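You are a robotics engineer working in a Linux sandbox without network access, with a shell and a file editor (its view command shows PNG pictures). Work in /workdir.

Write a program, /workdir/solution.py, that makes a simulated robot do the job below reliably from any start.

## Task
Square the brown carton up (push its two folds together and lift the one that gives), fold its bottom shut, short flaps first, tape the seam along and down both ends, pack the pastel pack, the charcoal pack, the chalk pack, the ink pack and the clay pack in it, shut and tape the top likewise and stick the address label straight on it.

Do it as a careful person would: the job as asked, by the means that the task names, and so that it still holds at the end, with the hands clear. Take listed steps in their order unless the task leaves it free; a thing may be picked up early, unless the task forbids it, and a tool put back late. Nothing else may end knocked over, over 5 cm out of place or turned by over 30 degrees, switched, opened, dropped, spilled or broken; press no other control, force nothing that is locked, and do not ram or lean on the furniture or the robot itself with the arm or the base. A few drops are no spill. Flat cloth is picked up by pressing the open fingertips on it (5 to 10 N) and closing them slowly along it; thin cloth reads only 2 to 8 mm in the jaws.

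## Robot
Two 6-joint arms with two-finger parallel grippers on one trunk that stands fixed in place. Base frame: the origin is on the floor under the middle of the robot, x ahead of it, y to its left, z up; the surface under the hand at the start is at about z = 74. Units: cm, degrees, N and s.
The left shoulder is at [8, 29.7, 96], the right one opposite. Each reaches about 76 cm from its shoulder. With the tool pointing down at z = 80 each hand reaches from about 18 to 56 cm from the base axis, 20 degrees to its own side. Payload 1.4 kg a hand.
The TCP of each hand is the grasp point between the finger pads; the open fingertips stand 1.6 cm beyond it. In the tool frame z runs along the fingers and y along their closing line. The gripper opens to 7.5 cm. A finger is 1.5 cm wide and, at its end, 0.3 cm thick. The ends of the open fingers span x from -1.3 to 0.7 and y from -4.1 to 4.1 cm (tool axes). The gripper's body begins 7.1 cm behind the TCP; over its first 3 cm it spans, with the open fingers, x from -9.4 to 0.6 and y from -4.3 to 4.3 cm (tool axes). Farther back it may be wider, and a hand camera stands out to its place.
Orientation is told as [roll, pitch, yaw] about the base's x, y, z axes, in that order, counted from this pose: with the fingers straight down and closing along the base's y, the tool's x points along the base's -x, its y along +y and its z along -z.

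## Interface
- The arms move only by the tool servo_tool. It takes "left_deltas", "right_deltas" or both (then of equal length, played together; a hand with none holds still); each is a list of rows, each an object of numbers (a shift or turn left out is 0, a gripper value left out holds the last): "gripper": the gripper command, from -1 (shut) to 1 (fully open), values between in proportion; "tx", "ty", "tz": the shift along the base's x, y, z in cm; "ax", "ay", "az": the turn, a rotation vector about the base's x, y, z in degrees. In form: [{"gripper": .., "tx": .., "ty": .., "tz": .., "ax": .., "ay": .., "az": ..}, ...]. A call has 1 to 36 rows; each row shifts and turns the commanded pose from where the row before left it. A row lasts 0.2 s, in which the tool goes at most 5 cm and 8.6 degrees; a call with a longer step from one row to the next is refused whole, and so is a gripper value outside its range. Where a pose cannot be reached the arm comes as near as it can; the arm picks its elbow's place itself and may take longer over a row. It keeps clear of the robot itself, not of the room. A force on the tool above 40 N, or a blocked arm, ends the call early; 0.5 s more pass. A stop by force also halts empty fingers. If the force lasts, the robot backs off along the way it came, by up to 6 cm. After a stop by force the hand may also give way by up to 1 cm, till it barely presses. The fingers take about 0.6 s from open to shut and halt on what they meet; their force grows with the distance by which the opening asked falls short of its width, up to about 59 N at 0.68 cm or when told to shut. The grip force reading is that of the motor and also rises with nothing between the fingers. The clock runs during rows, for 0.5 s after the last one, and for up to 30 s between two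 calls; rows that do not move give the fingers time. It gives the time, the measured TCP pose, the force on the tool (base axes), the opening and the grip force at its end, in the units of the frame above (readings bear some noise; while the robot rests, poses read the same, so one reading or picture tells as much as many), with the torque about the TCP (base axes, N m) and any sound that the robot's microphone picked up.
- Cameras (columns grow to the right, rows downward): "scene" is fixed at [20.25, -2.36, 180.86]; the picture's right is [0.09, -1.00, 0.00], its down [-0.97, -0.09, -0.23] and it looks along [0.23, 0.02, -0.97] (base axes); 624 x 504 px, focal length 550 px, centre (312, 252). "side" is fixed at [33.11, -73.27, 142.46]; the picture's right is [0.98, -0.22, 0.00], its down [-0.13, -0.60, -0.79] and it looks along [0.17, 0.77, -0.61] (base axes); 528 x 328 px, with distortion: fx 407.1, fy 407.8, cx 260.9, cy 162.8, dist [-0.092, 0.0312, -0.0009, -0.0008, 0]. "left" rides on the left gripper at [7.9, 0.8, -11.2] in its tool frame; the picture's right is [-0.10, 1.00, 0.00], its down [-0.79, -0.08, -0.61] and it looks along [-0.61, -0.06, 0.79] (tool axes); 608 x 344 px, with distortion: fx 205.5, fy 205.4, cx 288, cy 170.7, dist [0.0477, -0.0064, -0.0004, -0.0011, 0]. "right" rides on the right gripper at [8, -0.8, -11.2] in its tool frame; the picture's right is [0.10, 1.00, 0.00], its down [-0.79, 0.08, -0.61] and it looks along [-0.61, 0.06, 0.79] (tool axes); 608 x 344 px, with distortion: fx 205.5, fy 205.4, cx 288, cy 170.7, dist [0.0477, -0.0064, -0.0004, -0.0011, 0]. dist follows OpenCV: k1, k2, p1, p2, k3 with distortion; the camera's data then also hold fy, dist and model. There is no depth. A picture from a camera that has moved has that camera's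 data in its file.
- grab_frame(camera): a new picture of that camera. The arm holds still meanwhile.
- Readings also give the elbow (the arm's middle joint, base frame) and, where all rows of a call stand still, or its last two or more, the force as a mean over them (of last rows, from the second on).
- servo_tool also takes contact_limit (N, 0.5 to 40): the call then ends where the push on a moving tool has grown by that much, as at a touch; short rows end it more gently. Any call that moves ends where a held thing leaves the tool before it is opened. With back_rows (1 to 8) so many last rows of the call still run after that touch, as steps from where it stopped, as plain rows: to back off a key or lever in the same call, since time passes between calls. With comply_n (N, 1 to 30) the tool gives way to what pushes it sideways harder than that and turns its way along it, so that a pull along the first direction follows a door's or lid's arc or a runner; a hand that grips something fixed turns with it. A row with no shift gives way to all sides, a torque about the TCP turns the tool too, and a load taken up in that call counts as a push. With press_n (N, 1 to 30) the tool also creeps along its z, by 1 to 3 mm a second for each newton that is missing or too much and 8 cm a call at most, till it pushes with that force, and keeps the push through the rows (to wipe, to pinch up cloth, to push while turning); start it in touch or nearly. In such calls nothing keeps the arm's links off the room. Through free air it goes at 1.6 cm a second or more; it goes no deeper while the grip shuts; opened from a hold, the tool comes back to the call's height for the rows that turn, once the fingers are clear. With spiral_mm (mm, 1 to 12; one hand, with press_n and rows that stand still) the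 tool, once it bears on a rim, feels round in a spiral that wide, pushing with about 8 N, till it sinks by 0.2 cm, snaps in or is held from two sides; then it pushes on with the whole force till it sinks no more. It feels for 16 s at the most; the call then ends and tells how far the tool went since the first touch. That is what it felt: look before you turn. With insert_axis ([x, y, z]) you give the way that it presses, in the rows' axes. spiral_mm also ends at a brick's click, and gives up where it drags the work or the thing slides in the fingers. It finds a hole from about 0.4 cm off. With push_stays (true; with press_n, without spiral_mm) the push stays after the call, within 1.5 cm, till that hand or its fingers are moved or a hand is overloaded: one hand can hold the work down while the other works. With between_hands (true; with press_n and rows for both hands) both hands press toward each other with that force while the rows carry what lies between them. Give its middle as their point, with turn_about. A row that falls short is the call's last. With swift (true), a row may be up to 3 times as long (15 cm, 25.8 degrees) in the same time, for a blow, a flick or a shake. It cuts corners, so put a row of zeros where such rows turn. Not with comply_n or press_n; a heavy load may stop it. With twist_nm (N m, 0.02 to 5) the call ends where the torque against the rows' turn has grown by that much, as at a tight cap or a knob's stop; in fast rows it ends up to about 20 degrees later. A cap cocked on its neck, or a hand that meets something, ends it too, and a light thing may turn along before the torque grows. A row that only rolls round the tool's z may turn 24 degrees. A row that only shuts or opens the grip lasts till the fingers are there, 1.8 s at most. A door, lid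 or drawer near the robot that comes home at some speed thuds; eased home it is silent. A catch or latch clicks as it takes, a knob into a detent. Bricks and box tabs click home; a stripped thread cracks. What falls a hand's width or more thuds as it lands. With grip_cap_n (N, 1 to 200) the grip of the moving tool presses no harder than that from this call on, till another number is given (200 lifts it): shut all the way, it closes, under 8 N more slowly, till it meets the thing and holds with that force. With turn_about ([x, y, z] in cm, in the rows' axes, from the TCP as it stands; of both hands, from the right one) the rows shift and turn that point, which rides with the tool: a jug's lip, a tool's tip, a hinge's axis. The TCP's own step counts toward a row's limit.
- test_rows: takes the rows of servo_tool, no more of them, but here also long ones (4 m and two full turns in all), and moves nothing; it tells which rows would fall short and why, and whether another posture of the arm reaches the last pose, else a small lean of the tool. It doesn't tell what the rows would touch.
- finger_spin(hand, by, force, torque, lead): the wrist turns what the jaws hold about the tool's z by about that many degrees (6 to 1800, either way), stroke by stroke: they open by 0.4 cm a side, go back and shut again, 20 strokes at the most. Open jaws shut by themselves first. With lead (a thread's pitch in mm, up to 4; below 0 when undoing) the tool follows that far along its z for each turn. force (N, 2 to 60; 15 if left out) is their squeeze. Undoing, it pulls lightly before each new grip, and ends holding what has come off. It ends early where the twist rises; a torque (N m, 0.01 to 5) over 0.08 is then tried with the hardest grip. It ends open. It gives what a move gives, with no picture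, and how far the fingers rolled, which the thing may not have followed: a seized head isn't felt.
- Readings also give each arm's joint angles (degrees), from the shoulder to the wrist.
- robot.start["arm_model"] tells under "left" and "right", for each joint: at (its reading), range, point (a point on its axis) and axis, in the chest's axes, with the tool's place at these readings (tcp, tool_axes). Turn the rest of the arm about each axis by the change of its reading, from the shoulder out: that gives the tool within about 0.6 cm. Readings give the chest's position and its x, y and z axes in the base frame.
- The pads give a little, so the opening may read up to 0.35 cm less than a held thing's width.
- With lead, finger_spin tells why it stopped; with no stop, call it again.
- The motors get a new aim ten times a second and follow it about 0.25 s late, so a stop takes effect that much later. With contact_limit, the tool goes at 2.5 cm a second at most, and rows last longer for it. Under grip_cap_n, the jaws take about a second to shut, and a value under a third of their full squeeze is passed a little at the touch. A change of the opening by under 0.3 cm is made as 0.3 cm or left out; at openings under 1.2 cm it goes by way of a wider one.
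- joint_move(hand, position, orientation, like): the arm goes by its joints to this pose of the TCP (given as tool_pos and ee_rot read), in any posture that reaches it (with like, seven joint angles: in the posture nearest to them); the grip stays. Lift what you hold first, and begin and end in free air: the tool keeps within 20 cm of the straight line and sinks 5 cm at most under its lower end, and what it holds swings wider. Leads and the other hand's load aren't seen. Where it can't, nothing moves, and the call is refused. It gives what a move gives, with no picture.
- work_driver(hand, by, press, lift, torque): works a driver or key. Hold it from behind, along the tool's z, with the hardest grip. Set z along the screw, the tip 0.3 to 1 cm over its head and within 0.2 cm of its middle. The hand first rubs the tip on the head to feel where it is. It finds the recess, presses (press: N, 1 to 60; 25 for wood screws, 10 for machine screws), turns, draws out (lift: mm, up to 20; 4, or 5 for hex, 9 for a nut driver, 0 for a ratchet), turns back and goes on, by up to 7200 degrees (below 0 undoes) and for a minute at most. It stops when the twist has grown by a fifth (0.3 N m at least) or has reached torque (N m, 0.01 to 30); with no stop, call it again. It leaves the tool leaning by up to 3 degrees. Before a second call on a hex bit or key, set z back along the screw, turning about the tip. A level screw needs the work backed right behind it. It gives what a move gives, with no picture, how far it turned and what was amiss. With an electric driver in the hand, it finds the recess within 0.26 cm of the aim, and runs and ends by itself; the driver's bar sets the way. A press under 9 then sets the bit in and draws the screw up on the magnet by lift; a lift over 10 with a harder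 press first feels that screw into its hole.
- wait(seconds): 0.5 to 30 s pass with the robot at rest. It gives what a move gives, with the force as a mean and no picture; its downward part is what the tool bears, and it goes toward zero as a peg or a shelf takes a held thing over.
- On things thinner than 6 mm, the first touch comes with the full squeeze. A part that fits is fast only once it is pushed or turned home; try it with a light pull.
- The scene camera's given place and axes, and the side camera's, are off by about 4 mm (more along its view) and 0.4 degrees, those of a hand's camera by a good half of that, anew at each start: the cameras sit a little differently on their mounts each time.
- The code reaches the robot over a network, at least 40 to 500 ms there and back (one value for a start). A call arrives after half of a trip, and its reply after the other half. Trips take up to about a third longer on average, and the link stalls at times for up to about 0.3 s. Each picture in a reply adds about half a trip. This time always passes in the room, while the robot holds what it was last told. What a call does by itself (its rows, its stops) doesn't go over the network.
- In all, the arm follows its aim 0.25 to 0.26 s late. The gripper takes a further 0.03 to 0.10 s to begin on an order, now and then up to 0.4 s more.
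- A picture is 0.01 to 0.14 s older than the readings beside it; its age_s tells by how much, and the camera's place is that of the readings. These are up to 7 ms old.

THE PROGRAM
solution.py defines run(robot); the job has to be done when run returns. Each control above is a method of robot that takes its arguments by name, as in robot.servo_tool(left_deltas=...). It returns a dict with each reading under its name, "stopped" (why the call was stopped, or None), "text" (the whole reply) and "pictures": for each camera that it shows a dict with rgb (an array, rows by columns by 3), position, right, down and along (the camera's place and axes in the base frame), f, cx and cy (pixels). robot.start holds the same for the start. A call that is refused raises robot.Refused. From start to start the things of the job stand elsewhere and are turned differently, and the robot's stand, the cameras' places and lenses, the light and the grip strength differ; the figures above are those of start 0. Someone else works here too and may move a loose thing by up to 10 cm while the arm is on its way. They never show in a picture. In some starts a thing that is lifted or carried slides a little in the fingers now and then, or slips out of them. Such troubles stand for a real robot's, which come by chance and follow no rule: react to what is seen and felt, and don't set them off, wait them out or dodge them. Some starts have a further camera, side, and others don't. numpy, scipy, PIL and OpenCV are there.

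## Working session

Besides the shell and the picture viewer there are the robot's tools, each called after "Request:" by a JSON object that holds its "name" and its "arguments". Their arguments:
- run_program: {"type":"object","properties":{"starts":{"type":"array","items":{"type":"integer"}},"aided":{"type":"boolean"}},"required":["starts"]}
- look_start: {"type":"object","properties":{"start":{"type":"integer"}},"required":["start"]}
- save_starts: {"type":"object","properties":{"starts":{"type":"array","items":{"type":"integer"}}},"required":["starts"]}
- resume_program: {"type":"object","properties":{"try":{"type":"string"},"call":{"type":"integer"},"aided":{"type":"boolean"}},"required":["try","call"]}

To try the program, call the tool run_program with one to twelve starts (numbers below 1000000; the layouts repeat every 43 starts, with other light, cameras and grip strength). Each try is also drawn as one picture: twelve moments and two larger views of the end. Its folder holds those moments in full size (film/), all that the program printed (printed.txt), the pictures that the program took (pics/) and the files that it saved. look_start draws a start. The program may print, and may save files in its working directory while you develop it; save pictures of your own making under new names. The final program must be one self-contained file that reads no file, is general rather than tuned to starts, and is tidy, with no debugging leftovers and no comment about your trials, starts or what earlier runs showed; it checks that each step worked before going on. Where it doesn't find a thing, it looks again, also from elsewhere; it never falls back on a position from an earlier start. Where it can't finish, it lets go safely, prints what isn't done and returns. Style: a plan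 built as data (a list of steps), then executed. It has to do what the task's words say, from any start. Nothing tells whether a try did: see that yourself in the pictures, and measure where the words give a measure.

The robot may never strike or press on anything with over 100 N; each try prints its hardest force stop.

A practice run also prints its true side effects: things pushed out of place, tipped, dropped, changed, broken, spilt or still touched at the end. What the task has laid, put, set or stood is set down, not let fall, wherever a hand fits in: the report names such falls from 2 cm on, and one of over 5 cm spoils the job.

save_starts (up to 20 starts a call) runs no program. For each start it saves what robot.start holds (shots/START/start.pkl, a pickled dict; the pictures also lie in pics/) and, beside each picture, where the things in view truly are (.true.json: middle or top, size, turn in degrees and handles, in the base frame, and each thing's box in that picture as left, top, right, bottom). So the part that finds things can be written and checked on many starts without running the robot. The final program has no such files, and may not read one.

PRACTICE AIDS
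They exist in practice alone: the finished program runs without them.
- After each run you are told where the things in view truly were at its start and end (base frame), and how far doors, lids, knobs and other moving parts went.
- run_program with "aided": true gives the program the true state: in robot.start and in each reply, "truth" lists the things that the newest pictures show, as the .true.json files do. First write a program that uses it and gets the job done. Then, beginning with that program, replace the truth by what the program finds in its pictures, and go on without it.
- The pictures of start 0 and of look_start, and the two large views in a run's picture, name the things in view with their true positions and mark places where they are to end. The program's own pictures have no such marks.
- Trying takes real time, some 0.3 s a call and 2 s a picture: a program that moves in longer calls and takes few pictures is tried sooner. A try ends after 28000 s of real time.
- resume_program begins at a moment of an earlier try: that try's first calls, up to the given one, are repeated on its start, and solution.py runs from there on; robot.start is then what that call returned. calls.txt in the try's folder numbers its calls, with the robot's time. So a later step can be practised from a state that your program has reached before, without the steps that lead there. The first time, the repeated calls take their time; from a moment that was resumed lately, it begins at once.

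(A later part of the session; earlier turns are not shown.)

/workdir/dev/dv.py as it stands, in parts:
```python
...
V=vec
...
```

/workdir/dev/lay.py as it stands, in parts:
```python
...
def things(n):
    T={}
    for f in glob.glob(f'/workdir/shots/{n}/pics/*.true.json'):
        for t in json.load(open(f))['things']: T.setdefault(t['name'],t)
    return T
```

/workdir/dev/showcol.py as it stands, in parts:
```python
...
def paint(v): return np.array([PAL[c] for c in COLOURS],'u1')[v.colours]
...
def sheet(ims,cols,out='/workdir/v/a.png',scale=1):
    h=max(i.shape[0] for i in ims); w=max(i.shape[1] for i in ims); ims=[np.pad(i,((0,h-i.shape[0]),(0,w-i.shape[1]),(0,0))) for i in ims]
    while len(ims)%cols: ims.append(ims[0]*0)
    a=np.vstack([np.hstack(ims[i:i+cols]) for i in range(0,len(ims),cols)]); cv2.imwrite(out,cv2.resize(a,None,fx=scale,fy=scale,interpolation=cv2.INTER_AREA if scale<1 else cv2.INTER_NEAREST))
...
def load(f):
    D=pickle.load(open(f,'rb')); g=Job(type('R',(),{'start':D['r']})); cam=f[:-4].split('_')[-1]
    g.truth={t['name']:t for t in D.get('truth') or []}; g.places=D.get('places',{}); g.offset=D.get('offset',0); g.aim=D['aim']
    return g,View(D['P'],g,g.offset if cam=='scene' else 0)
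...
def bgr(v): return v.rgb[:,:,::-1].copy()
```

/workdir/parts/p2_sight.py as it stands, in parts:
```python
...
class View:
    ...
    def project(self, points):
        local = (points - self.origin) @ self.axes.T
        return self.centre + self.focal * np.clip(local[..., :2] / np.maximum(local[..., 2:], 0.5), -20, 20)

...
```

View /workdir/start0/pics/000_scene.png

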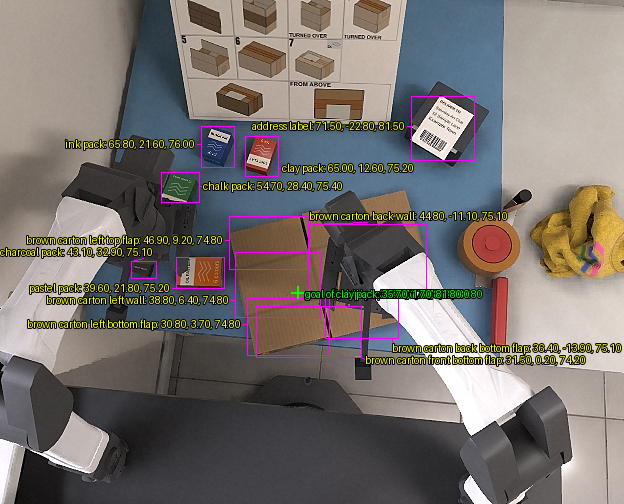

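```bash
cd /workdir/dev; nproc; cat mklay.py lay.py t_mock1.py t_grasp.py; python3 -c "
import pickle,numpy as np
np.set_printoptions(precision=0,suppress=True,linewidth=250)
L=pickle.load(open('layouts.pkl','rb'))
for n,(f,s,p) in L.items(): print(n,round(f,1),' '.join(k[:3]+str(v) for k,v in p.items()))
"
```

```text
2
from showcol import *
from lay import things
L={}
for n in range(40):
    S=shot(n); g=Job(type('R',(),{'start':S})); g.truth=things(n); v=View(S['pictures']['scene'],g); front,so=find_room(v); P={}; src=''
    for k in ('flat','label','gun',*PACKS):
        p=true_place(g,k)
        for cam in ('scene','side','right','left'):
            if p is not None: break
            w=View(S['pictures'][cam],g); g.front=front; g.solids.update(so); g.places={}
            if g.seek(w,k): p=g.places[k]; src+=' %s:%s'%(k,cam)
        if p is None: src+=' NO '+k
        else: P[k]=p
    P['label'][2]=wrap(P['label'][2],180)
    if 'flat' in P: P['flat'][2]%=180
    L[n]=(front,so,P); print(n,'front %.0f'%front,'flat',P.get('flat',V(0)).round(),'gun',P.get('gun',V(0)).round(),'label',P['label'].round(),src)
pickle.dump(L,open('layouts.pkl','wb'))
import json,glob,numpy as np
def things(n):
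    T={}
    for f in glob.glob(f'/workdir/shots/{n}/pics/*.true.json'):
        for t in json.load(open(f))['things']: T.setdefault(t['name'],t)
    return T
from mock import *
import dv, glob, importlib
sys.path.insert(0,'/workdir'); os.chdir('/tmp')
import solution
for n in (0,9,10,16,21,26,30,37):
    D=pickle.load(open(f'/workdir/runs/080_start{n}/p001_survey_scene.pkl','rb')); m=Mock(n,D['P']); m.S['truth']=D['truth']
    dv.find_fingertips=lambda *a: None
    solution.run(m); print('##',n,m.t,m.notes); print(open('log.txt').read()[-1500:] if n==0 else ''.join(l for l in open('log.txt') if not l.startswith(('pastel [','ch','ink [','clay [','flat','off','CHE','label [')) or 'None' in l))
from showcol import *
from lay import things
class Stop(Exception): pass
def dry(n):
    S=shot(n); g=Job(type('R',(),{'start':S})); v=View(S['pictures']['scene'],g); g.front,so=find_room(v); g.solids.update(so); g.forget('things'); T=things(n)
    for k in PACKS:
        t=T.get(k+' pack')
        if t: g.note(k,V(*t['centre'][:2],t['yaw']+90))
    t=T.get('address label'); g.note('label',V(*t['centre'][:2],wrap(t['yaw']+90,180)))
    t=T.get('brown carton')
    F=pickle.load(open('/workdir/dev/found.pkl','rb'))[n]['flat']
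    if t: F=V(*(V(*t['centre'])+7.5*V(cos(t['yaw']),sin(t['yaw']),0))[:2],t['yaw']+180)
    g.note('flat',F); return g
if __name__=='__main__':
  for n in range(40):
    g=dry(n); F=g.places['flat']; g.solids['carton']=standing((max(F[0],g.front+11,36),F[1],90),(22.8,15.8,18.5)); s='%2d'%n
    for m in('travel','settle','line'): setattr(g,m,lambda *a,**k:None)
    for k in PACKS:
        if k not in g.places: s+=' ?'+k; continue
        p=g.places[k]; G=pack_grasp(g,k,p); t=time.time()
        if G is None:
            try: r=drag(g,k); s+=' %s(%.0f,%.0f r%.0f)->(%.0f,%.0f)%s'%(k[:4],*p[:2],norm(p[:2]-(6,30)),*g.places[k][:2],r)
            except Failed: s+=' !!%s(%.0f,%.0f r%.0f)'%(k[:4],*p[:2],norm(p[:2]-(6,30)))
        g.forget(k)
    print(s)
0 27.6 fla[ 42.  -4. 109.] lab[ 72. -23. -29.] gun[ 36. -36.  -2.] pas[40. 22. 94.] cha[43. 33. -8.] cha[ 55.  28. 166.] ink[ 66.  22. -14.] cla[ 65.  13. 168.]
1 22.1 fla[37. -2. 92.] lab[ 66. -24.  12.] gun[ 31. -28.  -9.] pas[ 42.  24. -71.] cha[30. 28. 41.] cha[ 59.   3. -50.] ink[ 55.  37. 210.] cla[52. 23. 76.]
2 17.2 fla[36. -0. 94.] lab[ 61. -26.  11.] gun[ 27. -34.   1.] pas[ 27.  28. -40.] cha[26. 37.  2.] cha[54. 12. 78.] ink[ 41.  32. 224.] cla[ 54.  24. 204.]
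3 17.9 fla[ 33.  -2. 112.] lab[ 61. -21. -33.] gun[ 27. -31.   2.] pas[ 26.  25. -29.] cha[ 30.  37. -66.] cha[45. 37. -6.] ink[ 61.  21. 263.] cla[49. 25. 69.]
4 21.9 fla[40. -2. 90.] lab[ 64. -21.   0.] gun[ 33. -32.   2.] pas[36. 24. 74.] cha[ 31.  36. -35.] cha[ 58.  36. -49.] ink[ 48.  29. 121.] cla[ 60.  22. 124.]
5 18.3 fla[36. -2. 90.] lab[ 60. -21.   0.] gun[ 29. -32.   1.] pas[ 23.  24. -81.] cha[ 30.  23. 267.] cha[ 53.  29. 199.] ink[ 53.   7. 140.] cla[ 53.  20. 190.]
6 23.0 fla[ 43.  -2. 100.] lab[ 64. -20.  -4.] gun[ 32. -33.   3.] pas[ 30.  35. -23.] cha[ 46.  36. -47.] cha[ 44.  25. -20.] ink[ 55.  31. 105.] cla[ 58.  20. 140.]
7 22.8 fla[39. -2. 86.] lab[ 63. -22.  -2.] gun[ 33. -29.   2.] pas[ 33.  24. 162.] cha[ 49.  24. -85.] cha[62. 29. 84.] ink[41. 36. 61.] cla[62. 15. 65.]
8 18.3 fla[31. -3. 78.] lab[ 64. -22.  24.] gun[ 30. -36.  -1.] pas[ 28.  25. 179.] cha[ 24.  35. 103.] cha[ 42.  24. 221.] ink[ 42.  35. 216.] cla[ 55.  29. 105.]
9 22.4 fla[ 35.   2. 103.] lab[ 74. -19. -25.] gun[ 38. -31. -14.] pas[32. 29. 20.] cha[ 30.  39. 200.] cha[ 44.  31. -23.] ink[ 66.  26. 171.] cla[ 62.  11. 247.]
10 33.1 fla[51.  3. 91.] lab[ 74. -16.   0.] gun[ 43. -27.   2.] pas[46. 28. 49.] cha[ 39.  36. 182.] cha[71.  8. 46.] ink[ 68.  24. 247.] cla[ 72.  36. 181.]
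11 22.7 fla[39. -1. 94.] lab[ 74. -13.   8.] gun[ 37. -30.  11.] pas[32. 28. 75.] cha[62. 36. 37.] cha[ 42.  32. -24.] ink[ 38.  42. 188.] cla[58. 21. 26.]
12 33.9 fla[45. -2. 88.] lab[ 77. -23.   6.] gun[ 45. -32.  -2.] pas[ 56.  25. -78.] cha[42. 28. 39.] cha[65. 12. 21.] ink[ 65.  31. -83.] cla[54. 36. 67.]
13 23.4 fla[40. -2. 90.] lab[ 64. -21.   0.] gun[ 33. -31.   3.] pas[34. 28. 17.] cha[40. 40. -3.] cha[ 45.  21. 179.] ink[ 49.  31. 184.] cla[61. 36.  2.]
14 22.0 fla[40. -2. 90.] lab[ 64. -21.   0.] gun[ 33. -31.   3.] pas[ 42.  34. 266.] cha[29. 36. 80.] cha[ 50.  24. 253.] ink[ 64.  36. 106.] cla[ 58.  14. -13.]
15 22.6 fla[40. -2. 90.] lab[ 64. -21.   0.] gun[ 33. -32.   4.] pas[ 35.  23. -45.] cha[ 39.  38. -85.] cha[ 61.  36. -75.] ink[ 62.  24. -71.] cla[ 64.  13. 207.]
16 32.7 fla[50. -2. 90.] lab[ 74. -21.   0.] gun[ 42. -31.   3.] pas[ 38.  22. 197.] cha[44. 35. -3.] cha[49. 23. 79.] ink[54. 37. 72.] cla[74. 21. 76.]
17 22.6 fla[ 39.   0. 111.] lab[ 69. -23. -18.] gun[ 35. -35.   9.] pas[38. 30. 66.] cha[28. 34. 82.] cha[ 61.   6. 223.] ink[ 48.  34. 107.] cla[ 56.  35. 222.]
18 17.3 fla[35. 11. 68.] lab[ 68. -10.  21.] gun[ 28. -23.  16.] pas[ 24.  32. -83.] cha[ 31.  46. 123.] cha[ 42.  44. -75.] ink[ 50.  41. -74.] cla[54. 33.  2.]
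19 22.6 fla[40. -2. 90.] lab[ 64. -21.   0.] gun[ 33. -31.   3.] pas[41. 33. 88.] cha[ 29.  35. 177.] cha[ 59.  11. 197.] ink[ 50.  31. -27.] cla[63. 26. 46.]
20 32.3 fla[51.  3. 92.] lab[ 75. -21.  -3.] gun[ 42. -23.  -4.] pas[ 42.  30. 186.] cha[ 51.  42. 250.] cha[58. 31. 30.] ink[ 72.  14. -75.] cla[ 71.  38. 123.]
21 22.4 fla[ 37.   6. 104.] lab[ 72. -12.  -1.] gun[ 36. -23.  -5.] pas[ 39.  41. 222.] cha[ 63.  44. 119.] cha[ 62.   6. 265.] ink[53. 46. 33.] cla[61. 31.  6.]
22 18.2 fla[36. -2. 90.] lab[ 60. -21.   0.] gun[ 28. -32.   2.] pas[ 24.  24. 221.] cha[54. 22. 64.] cha[ 36.  28. 178.] ink[ 48.  39. 238.] cla[ 52.   5. 264.]
23 23.5 fla[ 37.   3. 103.] lab[ 67. -25.   0.] gun[ 36. -24.  -2.] pas[33. 28.  0.] cha[ 30.  38. 163.] cha[ 61.  14. -44.] ink[ 52.  24. 190.] cla[ 58.  33. 109.]
24 18.2 fla[37.  8. 99.] lab[ 65. -12.  12.] gun[ 29. -22.  -1.] pas[ 33.  34. -62.] cha[45. 42.  9.] cha[ 56.  31. -21.] ink[ 57.  40. 184.] cla[ 54.  18. 176.]
25 23.2 fla[35. -3. 94.] lab[ 75. -20.  10.] gun[ 38. -35.  -0.] pas[ 43.  26. -75.] cha[41. 35. -7.] cha[ 56.  13. 267.] ink[ 33.  21. 257.] cla[56. 30. -3.]
26 33.7 fla[50. -2. 90.] lab[ 74. -25.   8.] gun[ 42. -30.   3.] pas[ 46.  24. -89.] cha[ 48.  35. 213.] cha[60. 27. 38.] ink[72. 19.  9.] cla[72.  9.  1.]
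27 18.1 fla[35. -2. 93.] lab[ 60. -24.  13.] gun[ 27. -29.   1.] pas[ 32.  26. 174.] cha[ 43.  24. 259.] cha[ 57.  -1. 142.] ink[ 52.  27. -18.] cla[ 39.  35. -73.]
28 33.3 fla[47. -3. 96.] lab[ 75. -24. -12.] gun[ 45. -34.  13.] pas[49. 22. 42.] cha[ 40.  36. 111.] cha[ 69.   8. 140.] ink[ 61.  37. -89.] cla[ 72.  20. 245.]
29 22.3 fla[41. -1. 95.] lab[ 67. -20.   4.] gun[ 35. -29.  -5.] pas[ 29.  23. 264.] cha[44. 36. -5.] cha[ 40.  26. -65.] ink[62. 14. 48.] cla[ 61.  28. 248.]
30 22.7 fla[40. -2. 90.] lab[ 64. -21.   0.] gun[ 33. -32.   2.] pas[ 60.   5. 240.] cha[ 28.  28. 264.] cha[ 44.  21. 171.] ink[38. 38. 46.] cla[59. 18.  5.]
31 28.4 fla[44. -3. 91.] lab[ 70. -26.  -6.] gun[ 38. -33.   1.] pas[41. 23. 66.] cha[34. 38. 33.] cha[ 68.  10. 152.] ink[ 44.  41. 173.] cla[ 56.  36. 220.]
32 22.8 fla[ 38.  -3. 102.] lab[ 68. -18.  -4.] gun[ 36. -31.  -4.] pas[32. 23. 88.] cha[36. 37. 17.] cha[56. 16. 19.] ink[ 46.  36. 255.] cla[ 49.  26. -44.]
33 23.0 fla[46.  2. 93.] lab[ 68. -14.  12.] gun[ 33. -26.  -7.] pas[ 48.  31. -33.] cha[ 36.  32. 259.] cha[ 64.  10. 117.] ink[ 45.  42. 163.] cla[ 64.  23. 116.]
34 17.6 fla[39.  2. 90.] lab[ 59. -16.  11.] gun[ 27. -25.   3.] pas[ 27.  28. 129.] cha[ 32.  42. 240.] cha[ 42.  33. -75.] ink[ 22.  38. 206.] cla[ 54.  37. 135.]
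35 18.1 fla[36. -2. 90.] lab[ 60. -21.   0.] gun[ 28. -32.   2.] pas[ 38.  23. 248.] cha[29. 35. -3.] cha[ 58.  10. -27.] ink[ 42.  39. -20.] cla[ 58.   1. -13.]
36 17.9 fla[36. -2. 90.] lab[ 60. -21.   0.] gun[ 28. -32.   3.] pas[ 23.  30. 168.] cha[ 35.  36. -88.] cha[ 57.   0. 189.] ink[58. 35. 71.] cla[ 55.  18. 136.]
37 15.7 fla[26. -3. 77.] lab[ 58. -21.  17.] gun[ 23. -32.  -7.] pas[ 30.  27. 125.] cha[24. 39. 19.] cha[ 47.  -2. 245.] ink[ 44.  36. -43.] cla[ 45.  26. 152.]
38 23.3 fla[ 40.  -3. 101.] lab[ 69. -23.  11.] gun[ 32. -30.  -3.] pas[ 36.  25. 109.] cha[ 40.  37. 113.] cha[ 59.  14. 100.] ink[ 52.  38. 152.] cla[ 53.  26. 110.]
39 22.6 fla[ 34.  -4. 100.] lab[ 68. -22. -10.] gun[ 33. -35.  13.] pas[ 41.  26. -88.] cha[ 31.  37. 184.] cha[55. 14. 30.] ink[64. 33. -2.] cla[63.  2. 15.]
```

```bash
cd /workdir/runs; for r in 059 060 062; do d=$(ls -d ${r}_start* | head -1); echo "#### $d"; cat $d/solution.py | grep -v '^import sys'; cut -c1-170 $d/printed.txt | head -60; done; echo; cut -c1-170 063_start39/printed.txt; cut -c1-200 050_start39/printed.txt | grep want; cd ../dev; python3 -c "
from lay import things
print([round(things(n).get('brown carton',{}).get('yaw',999)) for n in range(40)])"
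```

```text
#### 059_start39
from s_f import *
def run(robot):
    g,(c,yaw)=resume(robot,'050_start39/ck_half.pkl'); top=91.85; t,B=axes(yaw); h='right'
    g.solids['wall']=block((50,54,120),(80,10,60))
    def go(*pts,pic=False,speed=0.8):
        g.line(h,*[gun_aim(c,yaw,top,*p,side=0.5) for p in pts],speed=speed,spin=4); r=roller(g,c,yaw,top)
        print('want',pts[-1],'got',r.round(1),'F',(g.force(h)@t).round(1),g.force(h)[2]); return r
    g.line('left',seam_pose(c,yaw,91.3,0.3,at=7,lean=40),seam_pose(c,yaw,91.3,3,at=7,lean=40),speed=1.5); g.shift('left',V(-3,14,3))
    for s,e in ((-3,80),(-2,90),(-0.5,97),(1,104),(2.5,111),(4,118),(5.5,125),(7,125)):
        go((s,1.2,e,0,-5)); g.pic('scene','t')
    go((7,5,100,0,0),(7,13,90,0,0)); g.pic('scene','t')
    g.shift(h,V(-3,-25,0)); g.pic('scene','t')
   SOUND [212] heard: rip
want (-3, 1.2, 80, 0, -5) got [-3.2  0.8 -0.3 79. ] F 1.6 0.1
want (-2, 1.2, 90, 0, -5) got [-3.1  0.9  0.1 87.7] F 1.1 0.1
   SOUND [216] heard: rip
want (-0.5, 1.2, 97, 0, -5) got [-1.4  0.9  0.3 94.9] F 2.5 -0.2
   SOUND [218] heard: rip
want (1, 1.2, 104, 0, -5) got [ -0.1   1.    0.4 101.5] F 0.6 1.6
   SOUND [220] heard: rip
want (2.5, 1.2, 111, 0, -5) got [  1.5   1.1   0.3 108.8] F 0.9 1.3
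want (4, 1.2, 118, 0, -5) got [  2.8   1.2   0.4 115.1] F -0.6 2.9
want (5.5, 1.2, 125, 0, -5) got [  4.5   1.1   0.5 122.2] F -0.1 2.4
   SOUND [226] heard: rip
want (7, 1.2, 125, 0, -5) got [  6.    1.1   0.6 125. ] F -3.4 3.8
   SOUND [228] heard: rip, snap
want (7, 13, 90, 0, 0) got [ 7.5 12.6 -0.1 91.4] F 0.4 -7.7
#### 060_start39
from s_f import *
def run(robot):
    g,(c,yaw)=resume(robot,'050_start39/ck_gun.pkl'); top=91.85; t,B=axes(yaw); h='right'
    g.solids['wall']=block((50,54,120),(80,10,60))
    def go(*pts,pic=False,speed=0.8):
        g.line(h,*[gun_aim(c,yaw,top,*p,side=0.5) for p in pts],speed=speed,spin=4); r=roller(g,c,yaw,top)
        print(g.n,'want',pts[-1],'got',r.round(1),'F',(g.force(h)@t).round(1),g.force(h)[2]); return r
    go((-15,-2.5,68)); go((-12.6,-2.5,68,3),(-12.6,-2.5,68,5))
    for dz in (-3,-2,-1): go((-12.6,dz,68,4,2))
    go((-12.6,0,68,3,2)); go((-12.4,0.6,68,2,1)); go((-12,1.0,68,1.5,0)); go((-11.4,1.2,68,1,-2))
    for s in range(-10,-3,2): go((s,1.2,66,0.5,-4))
    g.line('left',seam_pose(c,yaw,91.3,0.3,at=7,lean=40),seam_pose(c,yaw,91.3,3,at=9,lean=40),seam_pose(c,yaw,91.3,4,at=15,lean=40),speed=1.5); g.shift('left',V(3,14,0))
    for s in range(-2,8,2): go((s,1.2,60-s*2,0.5,-4))
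    P=anchor_pose(c,yaw,top,3); g.travel('left',P,width=0,hold=1); g.settle('left',P[0],0.3,1)
    g.line('left',anchor_pose(c,yaw,top,0),pushing('left',anchor_pose(c,yaw,top,0),TIP,-18*Z),speed=1.5); g.show('left'); g.box('anchored')
    g.save('anch',(c,yaw))
    go((7.5,1.2,42,0,-4)); go((9,1.2,40,-1,-4)); go((10.5,1.2,38,-2,-4)); go((11.4,1.0,36,-4,-4)); go((12,0.6,35,-5,-4)); go((12.6,0,35,-6,-4)); go((12.6,-1,35,-7,-3))
    for dz in (-2,-3,-4,-5): go((12.6,dz,35,-7,-2))
    go((12.6,-5,55,-7,0)); go((17,-3,60,0,0),(19,7,55,0,0))
    g.line('left',anchor_pose(c,yaw,top,0),anchor_pose(c,yaw,top,5,b=8),speed=2)
    C=V(*c[:2],88); b=eye_pose(g,'left',C+t*22+B*21+Z*6,C+t*12); g.line('left',b[2],hold=1); g.pic('left','v')
188 want (-15, -2.5, 68) got [-13.6  -4.5  -0.6  71.7] F -2.4 -2.9
189 want (-12.6, -2.5, 68, 5) got [-12.8  -4.7  -1.   69.8] F -8.6 -2.5
190 want (-12.6, -3, 68, 4, 2) got [-12.9  -4.5  -0.9  69.5] F -7.3 -3.5
191 want (-12.6, -2, 68, 4, 2) got [-12.9  -4.4  -0.9  69.5] F -5.7 -7.3
   SOUND [192] heard: rip
192 want (-12.6, -1, 68, 4, 2) got [-12.9  -2.9  -0.1  68.8] F -4.3 -7.0
   SOUND [193] heard: rip
193 want (-12.6, 0, 68, 3, 2) got [-13.   -1.7   0.1  68.7] F -2.6 -6.6
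194 want (-12.4, 0.6, 68, 2, 1) got [-13.   -1.4  -0.1  68.6] F -3.8 -6.7
195 want (-12, 1.0, 68, 1.5, 0) got [-13.   -1.5  -0.4  68.4] F -3.5 -6.4
196 want (-11.4, 1.2, 68, 1, -2) got [-13.   -1.9  -1.5  68. ] F -3.7 -5.7
197 want (-10, 1.2, 66, 0.5, -4) got [-12.9  -1.8  -2.3  64.5] F -7.4 -3.0
198 want (-8, 1.2, 66, 0.5, -4) got [-12.8  -1.5  -3.2  61.8] F -9.9 -2.2
199 want (-6, 1.2, 66, 0.5, -4) got [-9.1  0.6 -1.5 61.9] F -0.1 2.4
   SOUND [200] heard: snap, rip
200 want (-4, 1.2, 66, 0.5, -4) got [-4.1  0.7  0.2 66.3] F -1.5 2.7
   SOUND [203] heard: rip
203 want (-2, 1.2, 64, 0.5, -4) got [-2.   0.7  0.5 64.3] F -1.7 2.8
   SOUND [204] heard: rip
204 want (0, 1.2, 60, 0.5, -4) got [ 0.3  0.8  0.6 61.1] F -1.0 1.9
   SOUND [205] heard: rip
205 want (2, 1.2, 56, 0.5, -4) got [ 2.5  0.8  0.4 57.6] F -1.2 2.6
   SOUND [206] heard: rip
206 want (4, 1.2, 52, 0.5, -4) got [ 4.7  0.9  0.1 54. ] F -0.7 1.7
207 want (6, 1.2, 48, 0.5, -4) got [ 6.3  1.  -0.  49.4] F -0.9 1.7
   route left [207] clearance [6.1 7.9 8.5 8.9 9.1 9.5 9.9 8.4 5.4 1.8 0.4]
[209]  l t305.7 p[42.6  3.7 93.1] e[ 1.  -3.3  8.1] r[-14.  -4.  -1.] m41 F[-0.2  1.1 17.8] w0.0
anchored c [40.8 -0.4 86.6] yaw 146.0 axis [[0.0, 0.0, 1.0]] shear 87.5 bb90 fb90 lb96 rb92 F [-0.  1. 18.] [1. 0. 2.]
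CHECKPOINT anch call 210 t 305.7
   SOUND [211] heard: rip
211 want (7.5, 1.2, 42, 0, -4) got [ 7.3  1.1 -0.  42.7] F -0.5 2.7
212 want (9, 1.2, 40, -1, -4) got [ 7.7  1.2 -0.5 38.6] F -1.6 1.3
213 want (10.5, 1.2, 38, -2, -4) got [ 8.1  1.3 -1.2 34.9] F -1.5 -0.1
214 want (11.4, 1.0, 36, -4, -4) got [ 7.8  1.4 -2.1 31. ] F -1.7 -0.4
215 want (12, 0.6, 35, -5, -4) got [ 7.5  1.4 -2.8 28.1] F -2.7 -0.3
216 want (12.6, 0, 35, -6, -4) got [ 7.2  1.5 -3.4 26.3] F -1.6 -0.5
217 want (12.6, -1, 35, -7, -3) got [ 6.8  1.5 -3.6 25.3] F 0.6 0.2
218 want (12.6, -2, 35, -7, -2) got [ 6.5  1.4 -3.7 24.1] F 0.6 2.2
219 want (12.6, -3, 35, -7, -2) got [ 6.   1.4 -4.  22.6] F 1.5 3.0
220 want (12.6, -4, 35, -7, -2) got [ 5.4  1.4 -4.5 20.8] F 1.4 3.5
221 want (12.6, -5, 35, -7, -2) got [ 4.9  1.3 -4.8 19. ] F 1.7 5.2
222 want (12.6, -5, 55, -7, 0) got [ 1.8  1.1 -4.3 35.7] F 1.1 4.2
   SOUND [223] heard: snap
223 want (19, 7, 55, 0, 0) got [19.6  6.   0.2 56.8] F -2.2 -6.5
#### 062_start39
from s_f import *
def run(robot):
    g,(c,yaw)=resume(robot,'060_start39/ck_anch.pkl'); top=91.85; t,B=axes(yaw); h='right'
    import io,contextlib
    def go(*pts,speed=0.8,q=False):
        f=io.StringIO()
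        with contextlib.redirect_stdout(f): g.line(h,*[gun_aim(c,yaw,top,*p,side=2) for p in pts],speed=speed,spin=5)
        r=roller(g,c,yaw,top); snd=f.getvalue().split('heard:')[-1].strip()
        print('(%.1f %.1f F%.0f %s)'%(r[0],r[1],g.force(h)[2],snd),end=' '); return r
    g.line('left',anchor_pose(c,yaw,top,0),anchor_pose(c,yaw,top,5,b=8),speed=2); g.shift('left',V(-3,16,0))
    go((7,13,60,0,0),speed=2); print()
    # threshold
    go((-9,13,60),(-9,4,60),speed=3); go((-9,1.2,60,0,-4))
    for s in np.arange(-8,-3,1.): go((s,1.2,60,0,-4))
    print('| -2:',end='')
    for s in np.arange(-3,3,1.): go((s,1.2,60,0,-2))
    print('| -4:',end='')
    for s in np.arange(3,8,1.): go((s,1.2,60,0,-4))
    go((7,13,60,0,0),speed=2); print()
    # gap
    for gap in (0,2):
        print('gap',gap)
        go((-9,13,60),(-9,4,60),speed=3); go((-9,1.2,60,0,-4))
        for s in np.arange(-8,-3,1.): go((s,1.2,60,0,-4))
        print('| up',end=''); go((-4,4.5,60)); go((-4+gap,4.5,60)); print('| down',end=''); go((-4+gap,1.2,60,0,-4))
        for s in np.arange(-3+gap,6,1.): go((s,1.2,60,0,-4))
        go((5,13,60,0,0),speed=2); print()
    g.shift(h,V(-3,-25,0)); g.pic('scene','t')
(7.2 12.9 F-7 snap) 
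(-7.8 0.9 F-2 ) (-8.6 0.7 F3 rip) (-8.3 0.7 F4 ) (-7.6 0.7 F2 rip) (-6.7 0.7 F3 ) (-5.7 0.7 F3 rip) (-4.6 0.7 F2 ) | -2:(-3.5 0.8 F-0 rip) (-2.5 0.9 F0 ) (-1.5 0.8 F1 ) (
gap 0
(-7.9 1.0 F-3 ) (-8.6 0.7 F4 rip) (-8.3 0.7 F3 ) (-7.6 0.7 F3 rip) (-6.8 0.7 F3 ) (-5.6 0.7 F3 rip) (-4.7 0.7 F2 ) | up(-3.9 2.2 F-7 ) (-3.8 2.2 F-5 ) | down(-3.9 0.8 F4 
gap 2
(-7.5 1.0 F-1 ) (-8.4 0.7 F4 rip) (-8.2 0.7 F4 ) (-7.5 0.7 F3 rip) (-6.7 0.7 F3 ) (-5.7 0.7 F2 rip) (-4.7 0.7 F2 ) | up(-3.8 2.3 F-6 ) (-1.5 2.3 F-5 ) | down(-1.8 0.8 F4 

   SOUND [211] heard: rip
211 want [ 7.   1.2 38.   0.  -5. ] got [ 6.7  1.1  0.4 38.3] true [ 8.1  1.1 -1.7 40.2] F -0.3 3.3
213 want [ 7.8  1.2 38.   0.  -5. ] got [ 7.   1.1  0.2 37.1] true [ 8.5  1.  -1.9 39.3] F -1.7 3.0
215 want [ 8.6  1.2 38.   0.  -5. ] got [ 7.3  1.2  0.1 36.4] true [ 8.7  1.  -2.  38.2] F -2.5 1.1
217 want [ 9.4  1.2 38.   0.  -5. ] got [ 8.1  1.2  0.2 36. ] true [ 9.4  1.1 -1.9 37.7] F -2.7 1.2
219 want [10.2  1.2 38.   0.  -5. ] got [ 9.   1.2  0.2 36.1] true [10.4  1.1 -2.1 38.1] F -2.8 1.4
221 want [11.   1.2 38.   0.  -5. ] got [ 9.9  1.2  0.2 36.4] true [11.5  1.1 -1.9 38.7] F -2.5 0.9
223 want [11.8  1.2 38.   0.  -5. ] got [13.  -2.4  0.1 41.4] true [14.5 -2.7 -1.5 43.2] F -2.2 -5.0
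225 want [11.5  1.2 38.   0.   0. ] got [11.9 -1.3  0.1 38.7] true [13.4 -1.7 -1.4 40.4] F -0.9 -5.3
227 want [10.8  0.  38.  -4.   0. ] got [10.7 -1.   0.1 37.1] true [12.8 -1.4 -1.8 39.5] F 4.0 -2.6
229 want [ 10.8   0.   38.  -10.    0. ] got [ 9.6 -0.7 -0.  35.8] true [11.7 -1.3 -1.9 38.8] F 8.3 -4.2
   SOUND [231] heard: rip
231 want [ 10.8  -1.   38.  -10.    0. ] got [ 9.1 -1.1 -0.2 35.3] true [11.6 -1.8 -2.1 38.8] F 8.8 -1.7
   SOUND [233] heard: rip
233 want [ 10.8  -2.   38.  -10.    0. ] got [ 9.1 -1.7 -0.2 35.6] true [11.5 -2.4 -2.4 38.7] F 7.8 -2.0
235 want [ 10.8  -3.   38.  -10.    0. ] got [ 9.1 -2.3 -0.2 35.8] true [11.5 -3.  -2.4 39.4] F 7.1 -2.1
237 want [ 10.8  -4.   38.  -10.    0. ] got [ 9.1 -3.1 -0.2 35.8] true [11.5 -3.8 -2.4 39.6] F 7.4 -1.6
   SOUND [239] heard: rip
239 want [ 10.8  -5.   38.  -10.    0. ] got [ 9.1 -4.1 -0.2 35.9] true [11.5 -4.7 -2.4 39.6] F 6.9 -2.2
   SOUND [241] heard: snap
241 want [10.8 -5.  55.  -7.   0. ] got [ 9.3 -5.1 -0.  51.2] true [11.8 -5.4 -1.7 54.3] F 8.4 -2.8
243 want [19.  7. 55.  0.  0.] got [19.7  6.1  0.8 57. ] true [22.   5.7 -0.8 59.8] F -1.9 -6.5
want (-15, -4.5, 72) got [-13.8  -6.9  -1.5  75.4] F -2.6 -2.8  c [40.9 -0.4 86.6] yaw 146.0 axis [[0.0, 0.0, 1.0]] shear 87.5 bb88 fb90 lb96 rb91 F [-4.  2. 23.] [ 4.  1. -3.]
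want (-12.6, -4.5, 72, 7) got [-12.6  -6.9  -1.3  74.4] F -12.0 -3.4  c [40.9 -0.4 86.6] yaw 146.0 axis [[0.0, 0.0, 1.0]] shear 87.5 bb88 fb90 lb96 rb91 F [-4.  2. 24.] [11. -6. -3.]
want (-12.6, -2, 72, 4, 3.5) got [-13.   -2.6   2.   71.9] F -3.4 -7.5  c [40.9 -0.4 86.6] yaw 146.0 axis [[0.0, 0.0, 1.0]] shear 87.5 bb88 fb90 lb96 rb91 F [-2.  2. 24.] [ 2. -3. -8.]
want (-12.6, 0, 72, 3, 3.5) got [-12.5   0.2   2.   71.7] F -1.8 -5.3  c [40.9 -0.4 86.6] yaw 146.0 axis [[0.0, 0.0, 1.0]] shear 87.5 bb88 fb90 lb96 rb91 F [-2.  3. 21.] [ 1. -2. -5.]
want (-11.4, 1.2, 72, 3, -3) got [-8.6  0.8  0.1 76.6] F -2.1 1.2  c [40.8 -0.4 86.6] yaw 146.0 axis [[0.0, 0.0, 1.0]] shear 87.5 bb90 fb90 lb96 rb91 F [-3.  2. 23.] [3. 0. 1.]
want (-8, 1.2, 72, 3.5, -5) got [-4.3  0.7 -0.5 77.4] F -1.3 4.6  c [40.8 -0.4 86.6] yaw 146.0 axis [[0.0, 0.0, 1.0]] shear 87.5 bb90 fb90 lb96 rb91 F [-3.  2. 22.] [3. 2. 5.]
want (-4, 1.2, 70, 3.5, -5) got [-0.3  0.7 -0.2 75.4] F -1.3 5.1  c [40.8 -0.4 86.6] yaw 146.0 axis [[0.0, 0.0, 1.0]] shear 87.5 bb90 fb90 lb96 rb92 F [-2.  3. 22.] [2. 1. 5.]
want (-4, 1.2, 70, 0, -6) got [-1.9  0.7 -0.5 73.5] F 0.9 4.6  c [40.8 -0.4 86.6] yaw 146.0 axis [[0.0, 0.0, 1.0]] shear 87.5 bb90 fb90 lb96 rb92 F [-2.  3. 22.] [-0.  1.  5.]
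want (1, 1.2, 64, 3.5, -5) got [-2.2  0.7 -0.6 73.1] F 0.9 5.2  c [40.8 -0.4 86.6] yaw 146.0 axis [[0.0, 0.0, 1.0]] shear 87.6 bb90 fb90 lb96 rb92 F [-3.  1. -1.] [-0.  1.  5.]
want (6, 1.2, 57, 3.5, -5) got [-2.2  0.7 -0.6 73.1] F 0.1 4.8  c [40.8 -0.4 86.6] yaw 146.0 axis [[0.0, 0.0, 1.0]] shear 87.6 bb90 fb90 lb96 rb92 F [-2.  2. -2.] [0. 1. 5.]
want (10, 1.2, 50, 3.5, -5) got [-2.2  0.7 -0.6 73.1] F 0.0 5.6  c [40.8 -0.4 86.6] yaw 146.0 axis [[0.0, 0.0, 1.0]] shear 87.6 bb90 fb90 lb96 rb92 F [-2.  2. -1.] [-0. -0.  6.]
[-71, -88, -86, -68, -90, -90, -80, -94, -102, -77, 999, -86, 999, -90, -90, -90, -90, -69, -112, -90, 999, -76, -90, -77, -81, -86, -90, -87, -84, -85, -90, -89, -78, -87, -90, -90, -90, -103, -79, -80]
```

```bash
cd /workdir/runs; ls 050_start39/*.png 049_start39/*.png 071_start39/*.png 078_start39/*.png 076_start39/*.png 063_start39/*.png| tr '\n' ' '; cd ../dev; cat > /tmp/a.py <<'E'
from showcol import *
import glob
ims=[]
for f in [sorted(glob.glob('/workdir/runs/050_start39/*scene.pkl'))[0],sorted(glob.glob('/workdir/runs/078_start39/*scene.pkl'))[-1],sorted(glob.glob('/workdir/runs/073_start39/*scene.pkl'))[0]]:
    g,v=load(f); c=v.project(V(42,-3,85)).astype(int); s=np.s_[max(c[1]-130,0):c[1]+130,max(c[0]-160,0):c[0]+160]
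    ims+=[bgr(v)[s],paint(v)[s]]
sheet(ims[::2]+ims[1::2],3,scale=1.5)
E
PYTHONPATH=. python3 /tmp/a.py
```

```text
049_start39/film.png 049_start39/p01_gun_right.png 049_start39/p02_gun_right.png 049_start39/p03_gun_right.png 049_start39/p04__scene.png 049_start39/p05__left.png 050_start39/film.png 050_start39/p01_gun_right.png 050_start39/p02_t_scene.png 050_start39/p03_t_left.png 050_start39/p04_t_scene.png 050_start39/p05_t_left.png 050_start39/p06_t_scene.png 050_start39/p07_t_left.png 050_start39/p08_t_scene.png 050_start39/p09_t_left.png 063_start39/film.png 063_start39/p01_v_left.png 071_start39/film.png 071_start39/p01__scene.png 076_start39/film.png 076_start39/p01_pressed_side.png 076_start39/p02_open_side.png 076_start39/p03_back_side.png 076_start39/p04_back2_side.png 076_start39/p05_off_side.png 076_start39/p06_p1_side.png 076_start39/p07_p-1_side.png 076_start39/p08_p-4_side.png 076_start39/p09_end_side.png 078_start39/film.png 078_start39/p01_pastel_left.png 078_start39/p02_pastel_left.png 078_start39/p03_pastel_scene.png 078_start39/p04_charcoal_left.png 078_start39/p05_charcoal_left.png 078_start39/p06_charcoal_scene.png 078_start39/p07_chalk_left.png 078_start39/p08_chalk_left.png 078_start39/p09_chalk_scene.png Traceback (most recent call last):
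  File "/tmp/a.py", line 1, in <module>
    from showcol import *
  File "/workdir/dev/showcol.py", line 1, in <module>
    from dv import *
  File "/workdir/dev/dv.py", line 3, in <module>
    for _f in sorted(glob.glob('/workdir/parts/p*.py')): exec(compile(open(_f).read(),_f,'exec'),globals())
                                                         ~~~~^^^^^^^^^^^^^^^^^^^^^^^^^^^^^^^^^^^^^^^^^^^^^^
  File "/workdir/parts/p0_head.py", line 6, in <module>
    import cv2
ModuleNotFoundError: No module named 'cv2'
```

View /workdir/v/a.png

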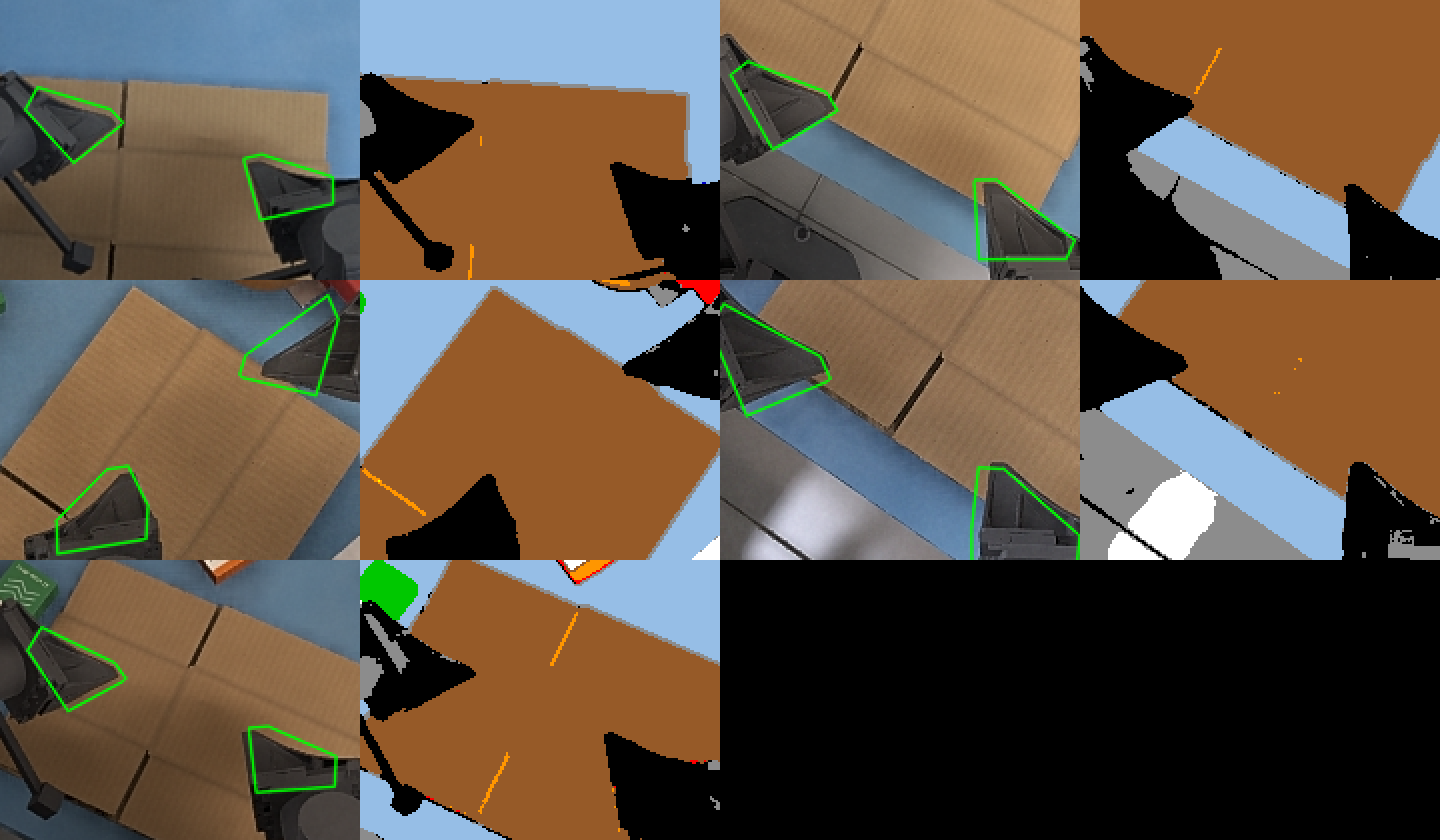

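```bash
cd /workdir/dev; echo $PYTHONPATH; cp /tmp/a.py tmp.py; python3 tmp.py
```

```text
(no output)
```

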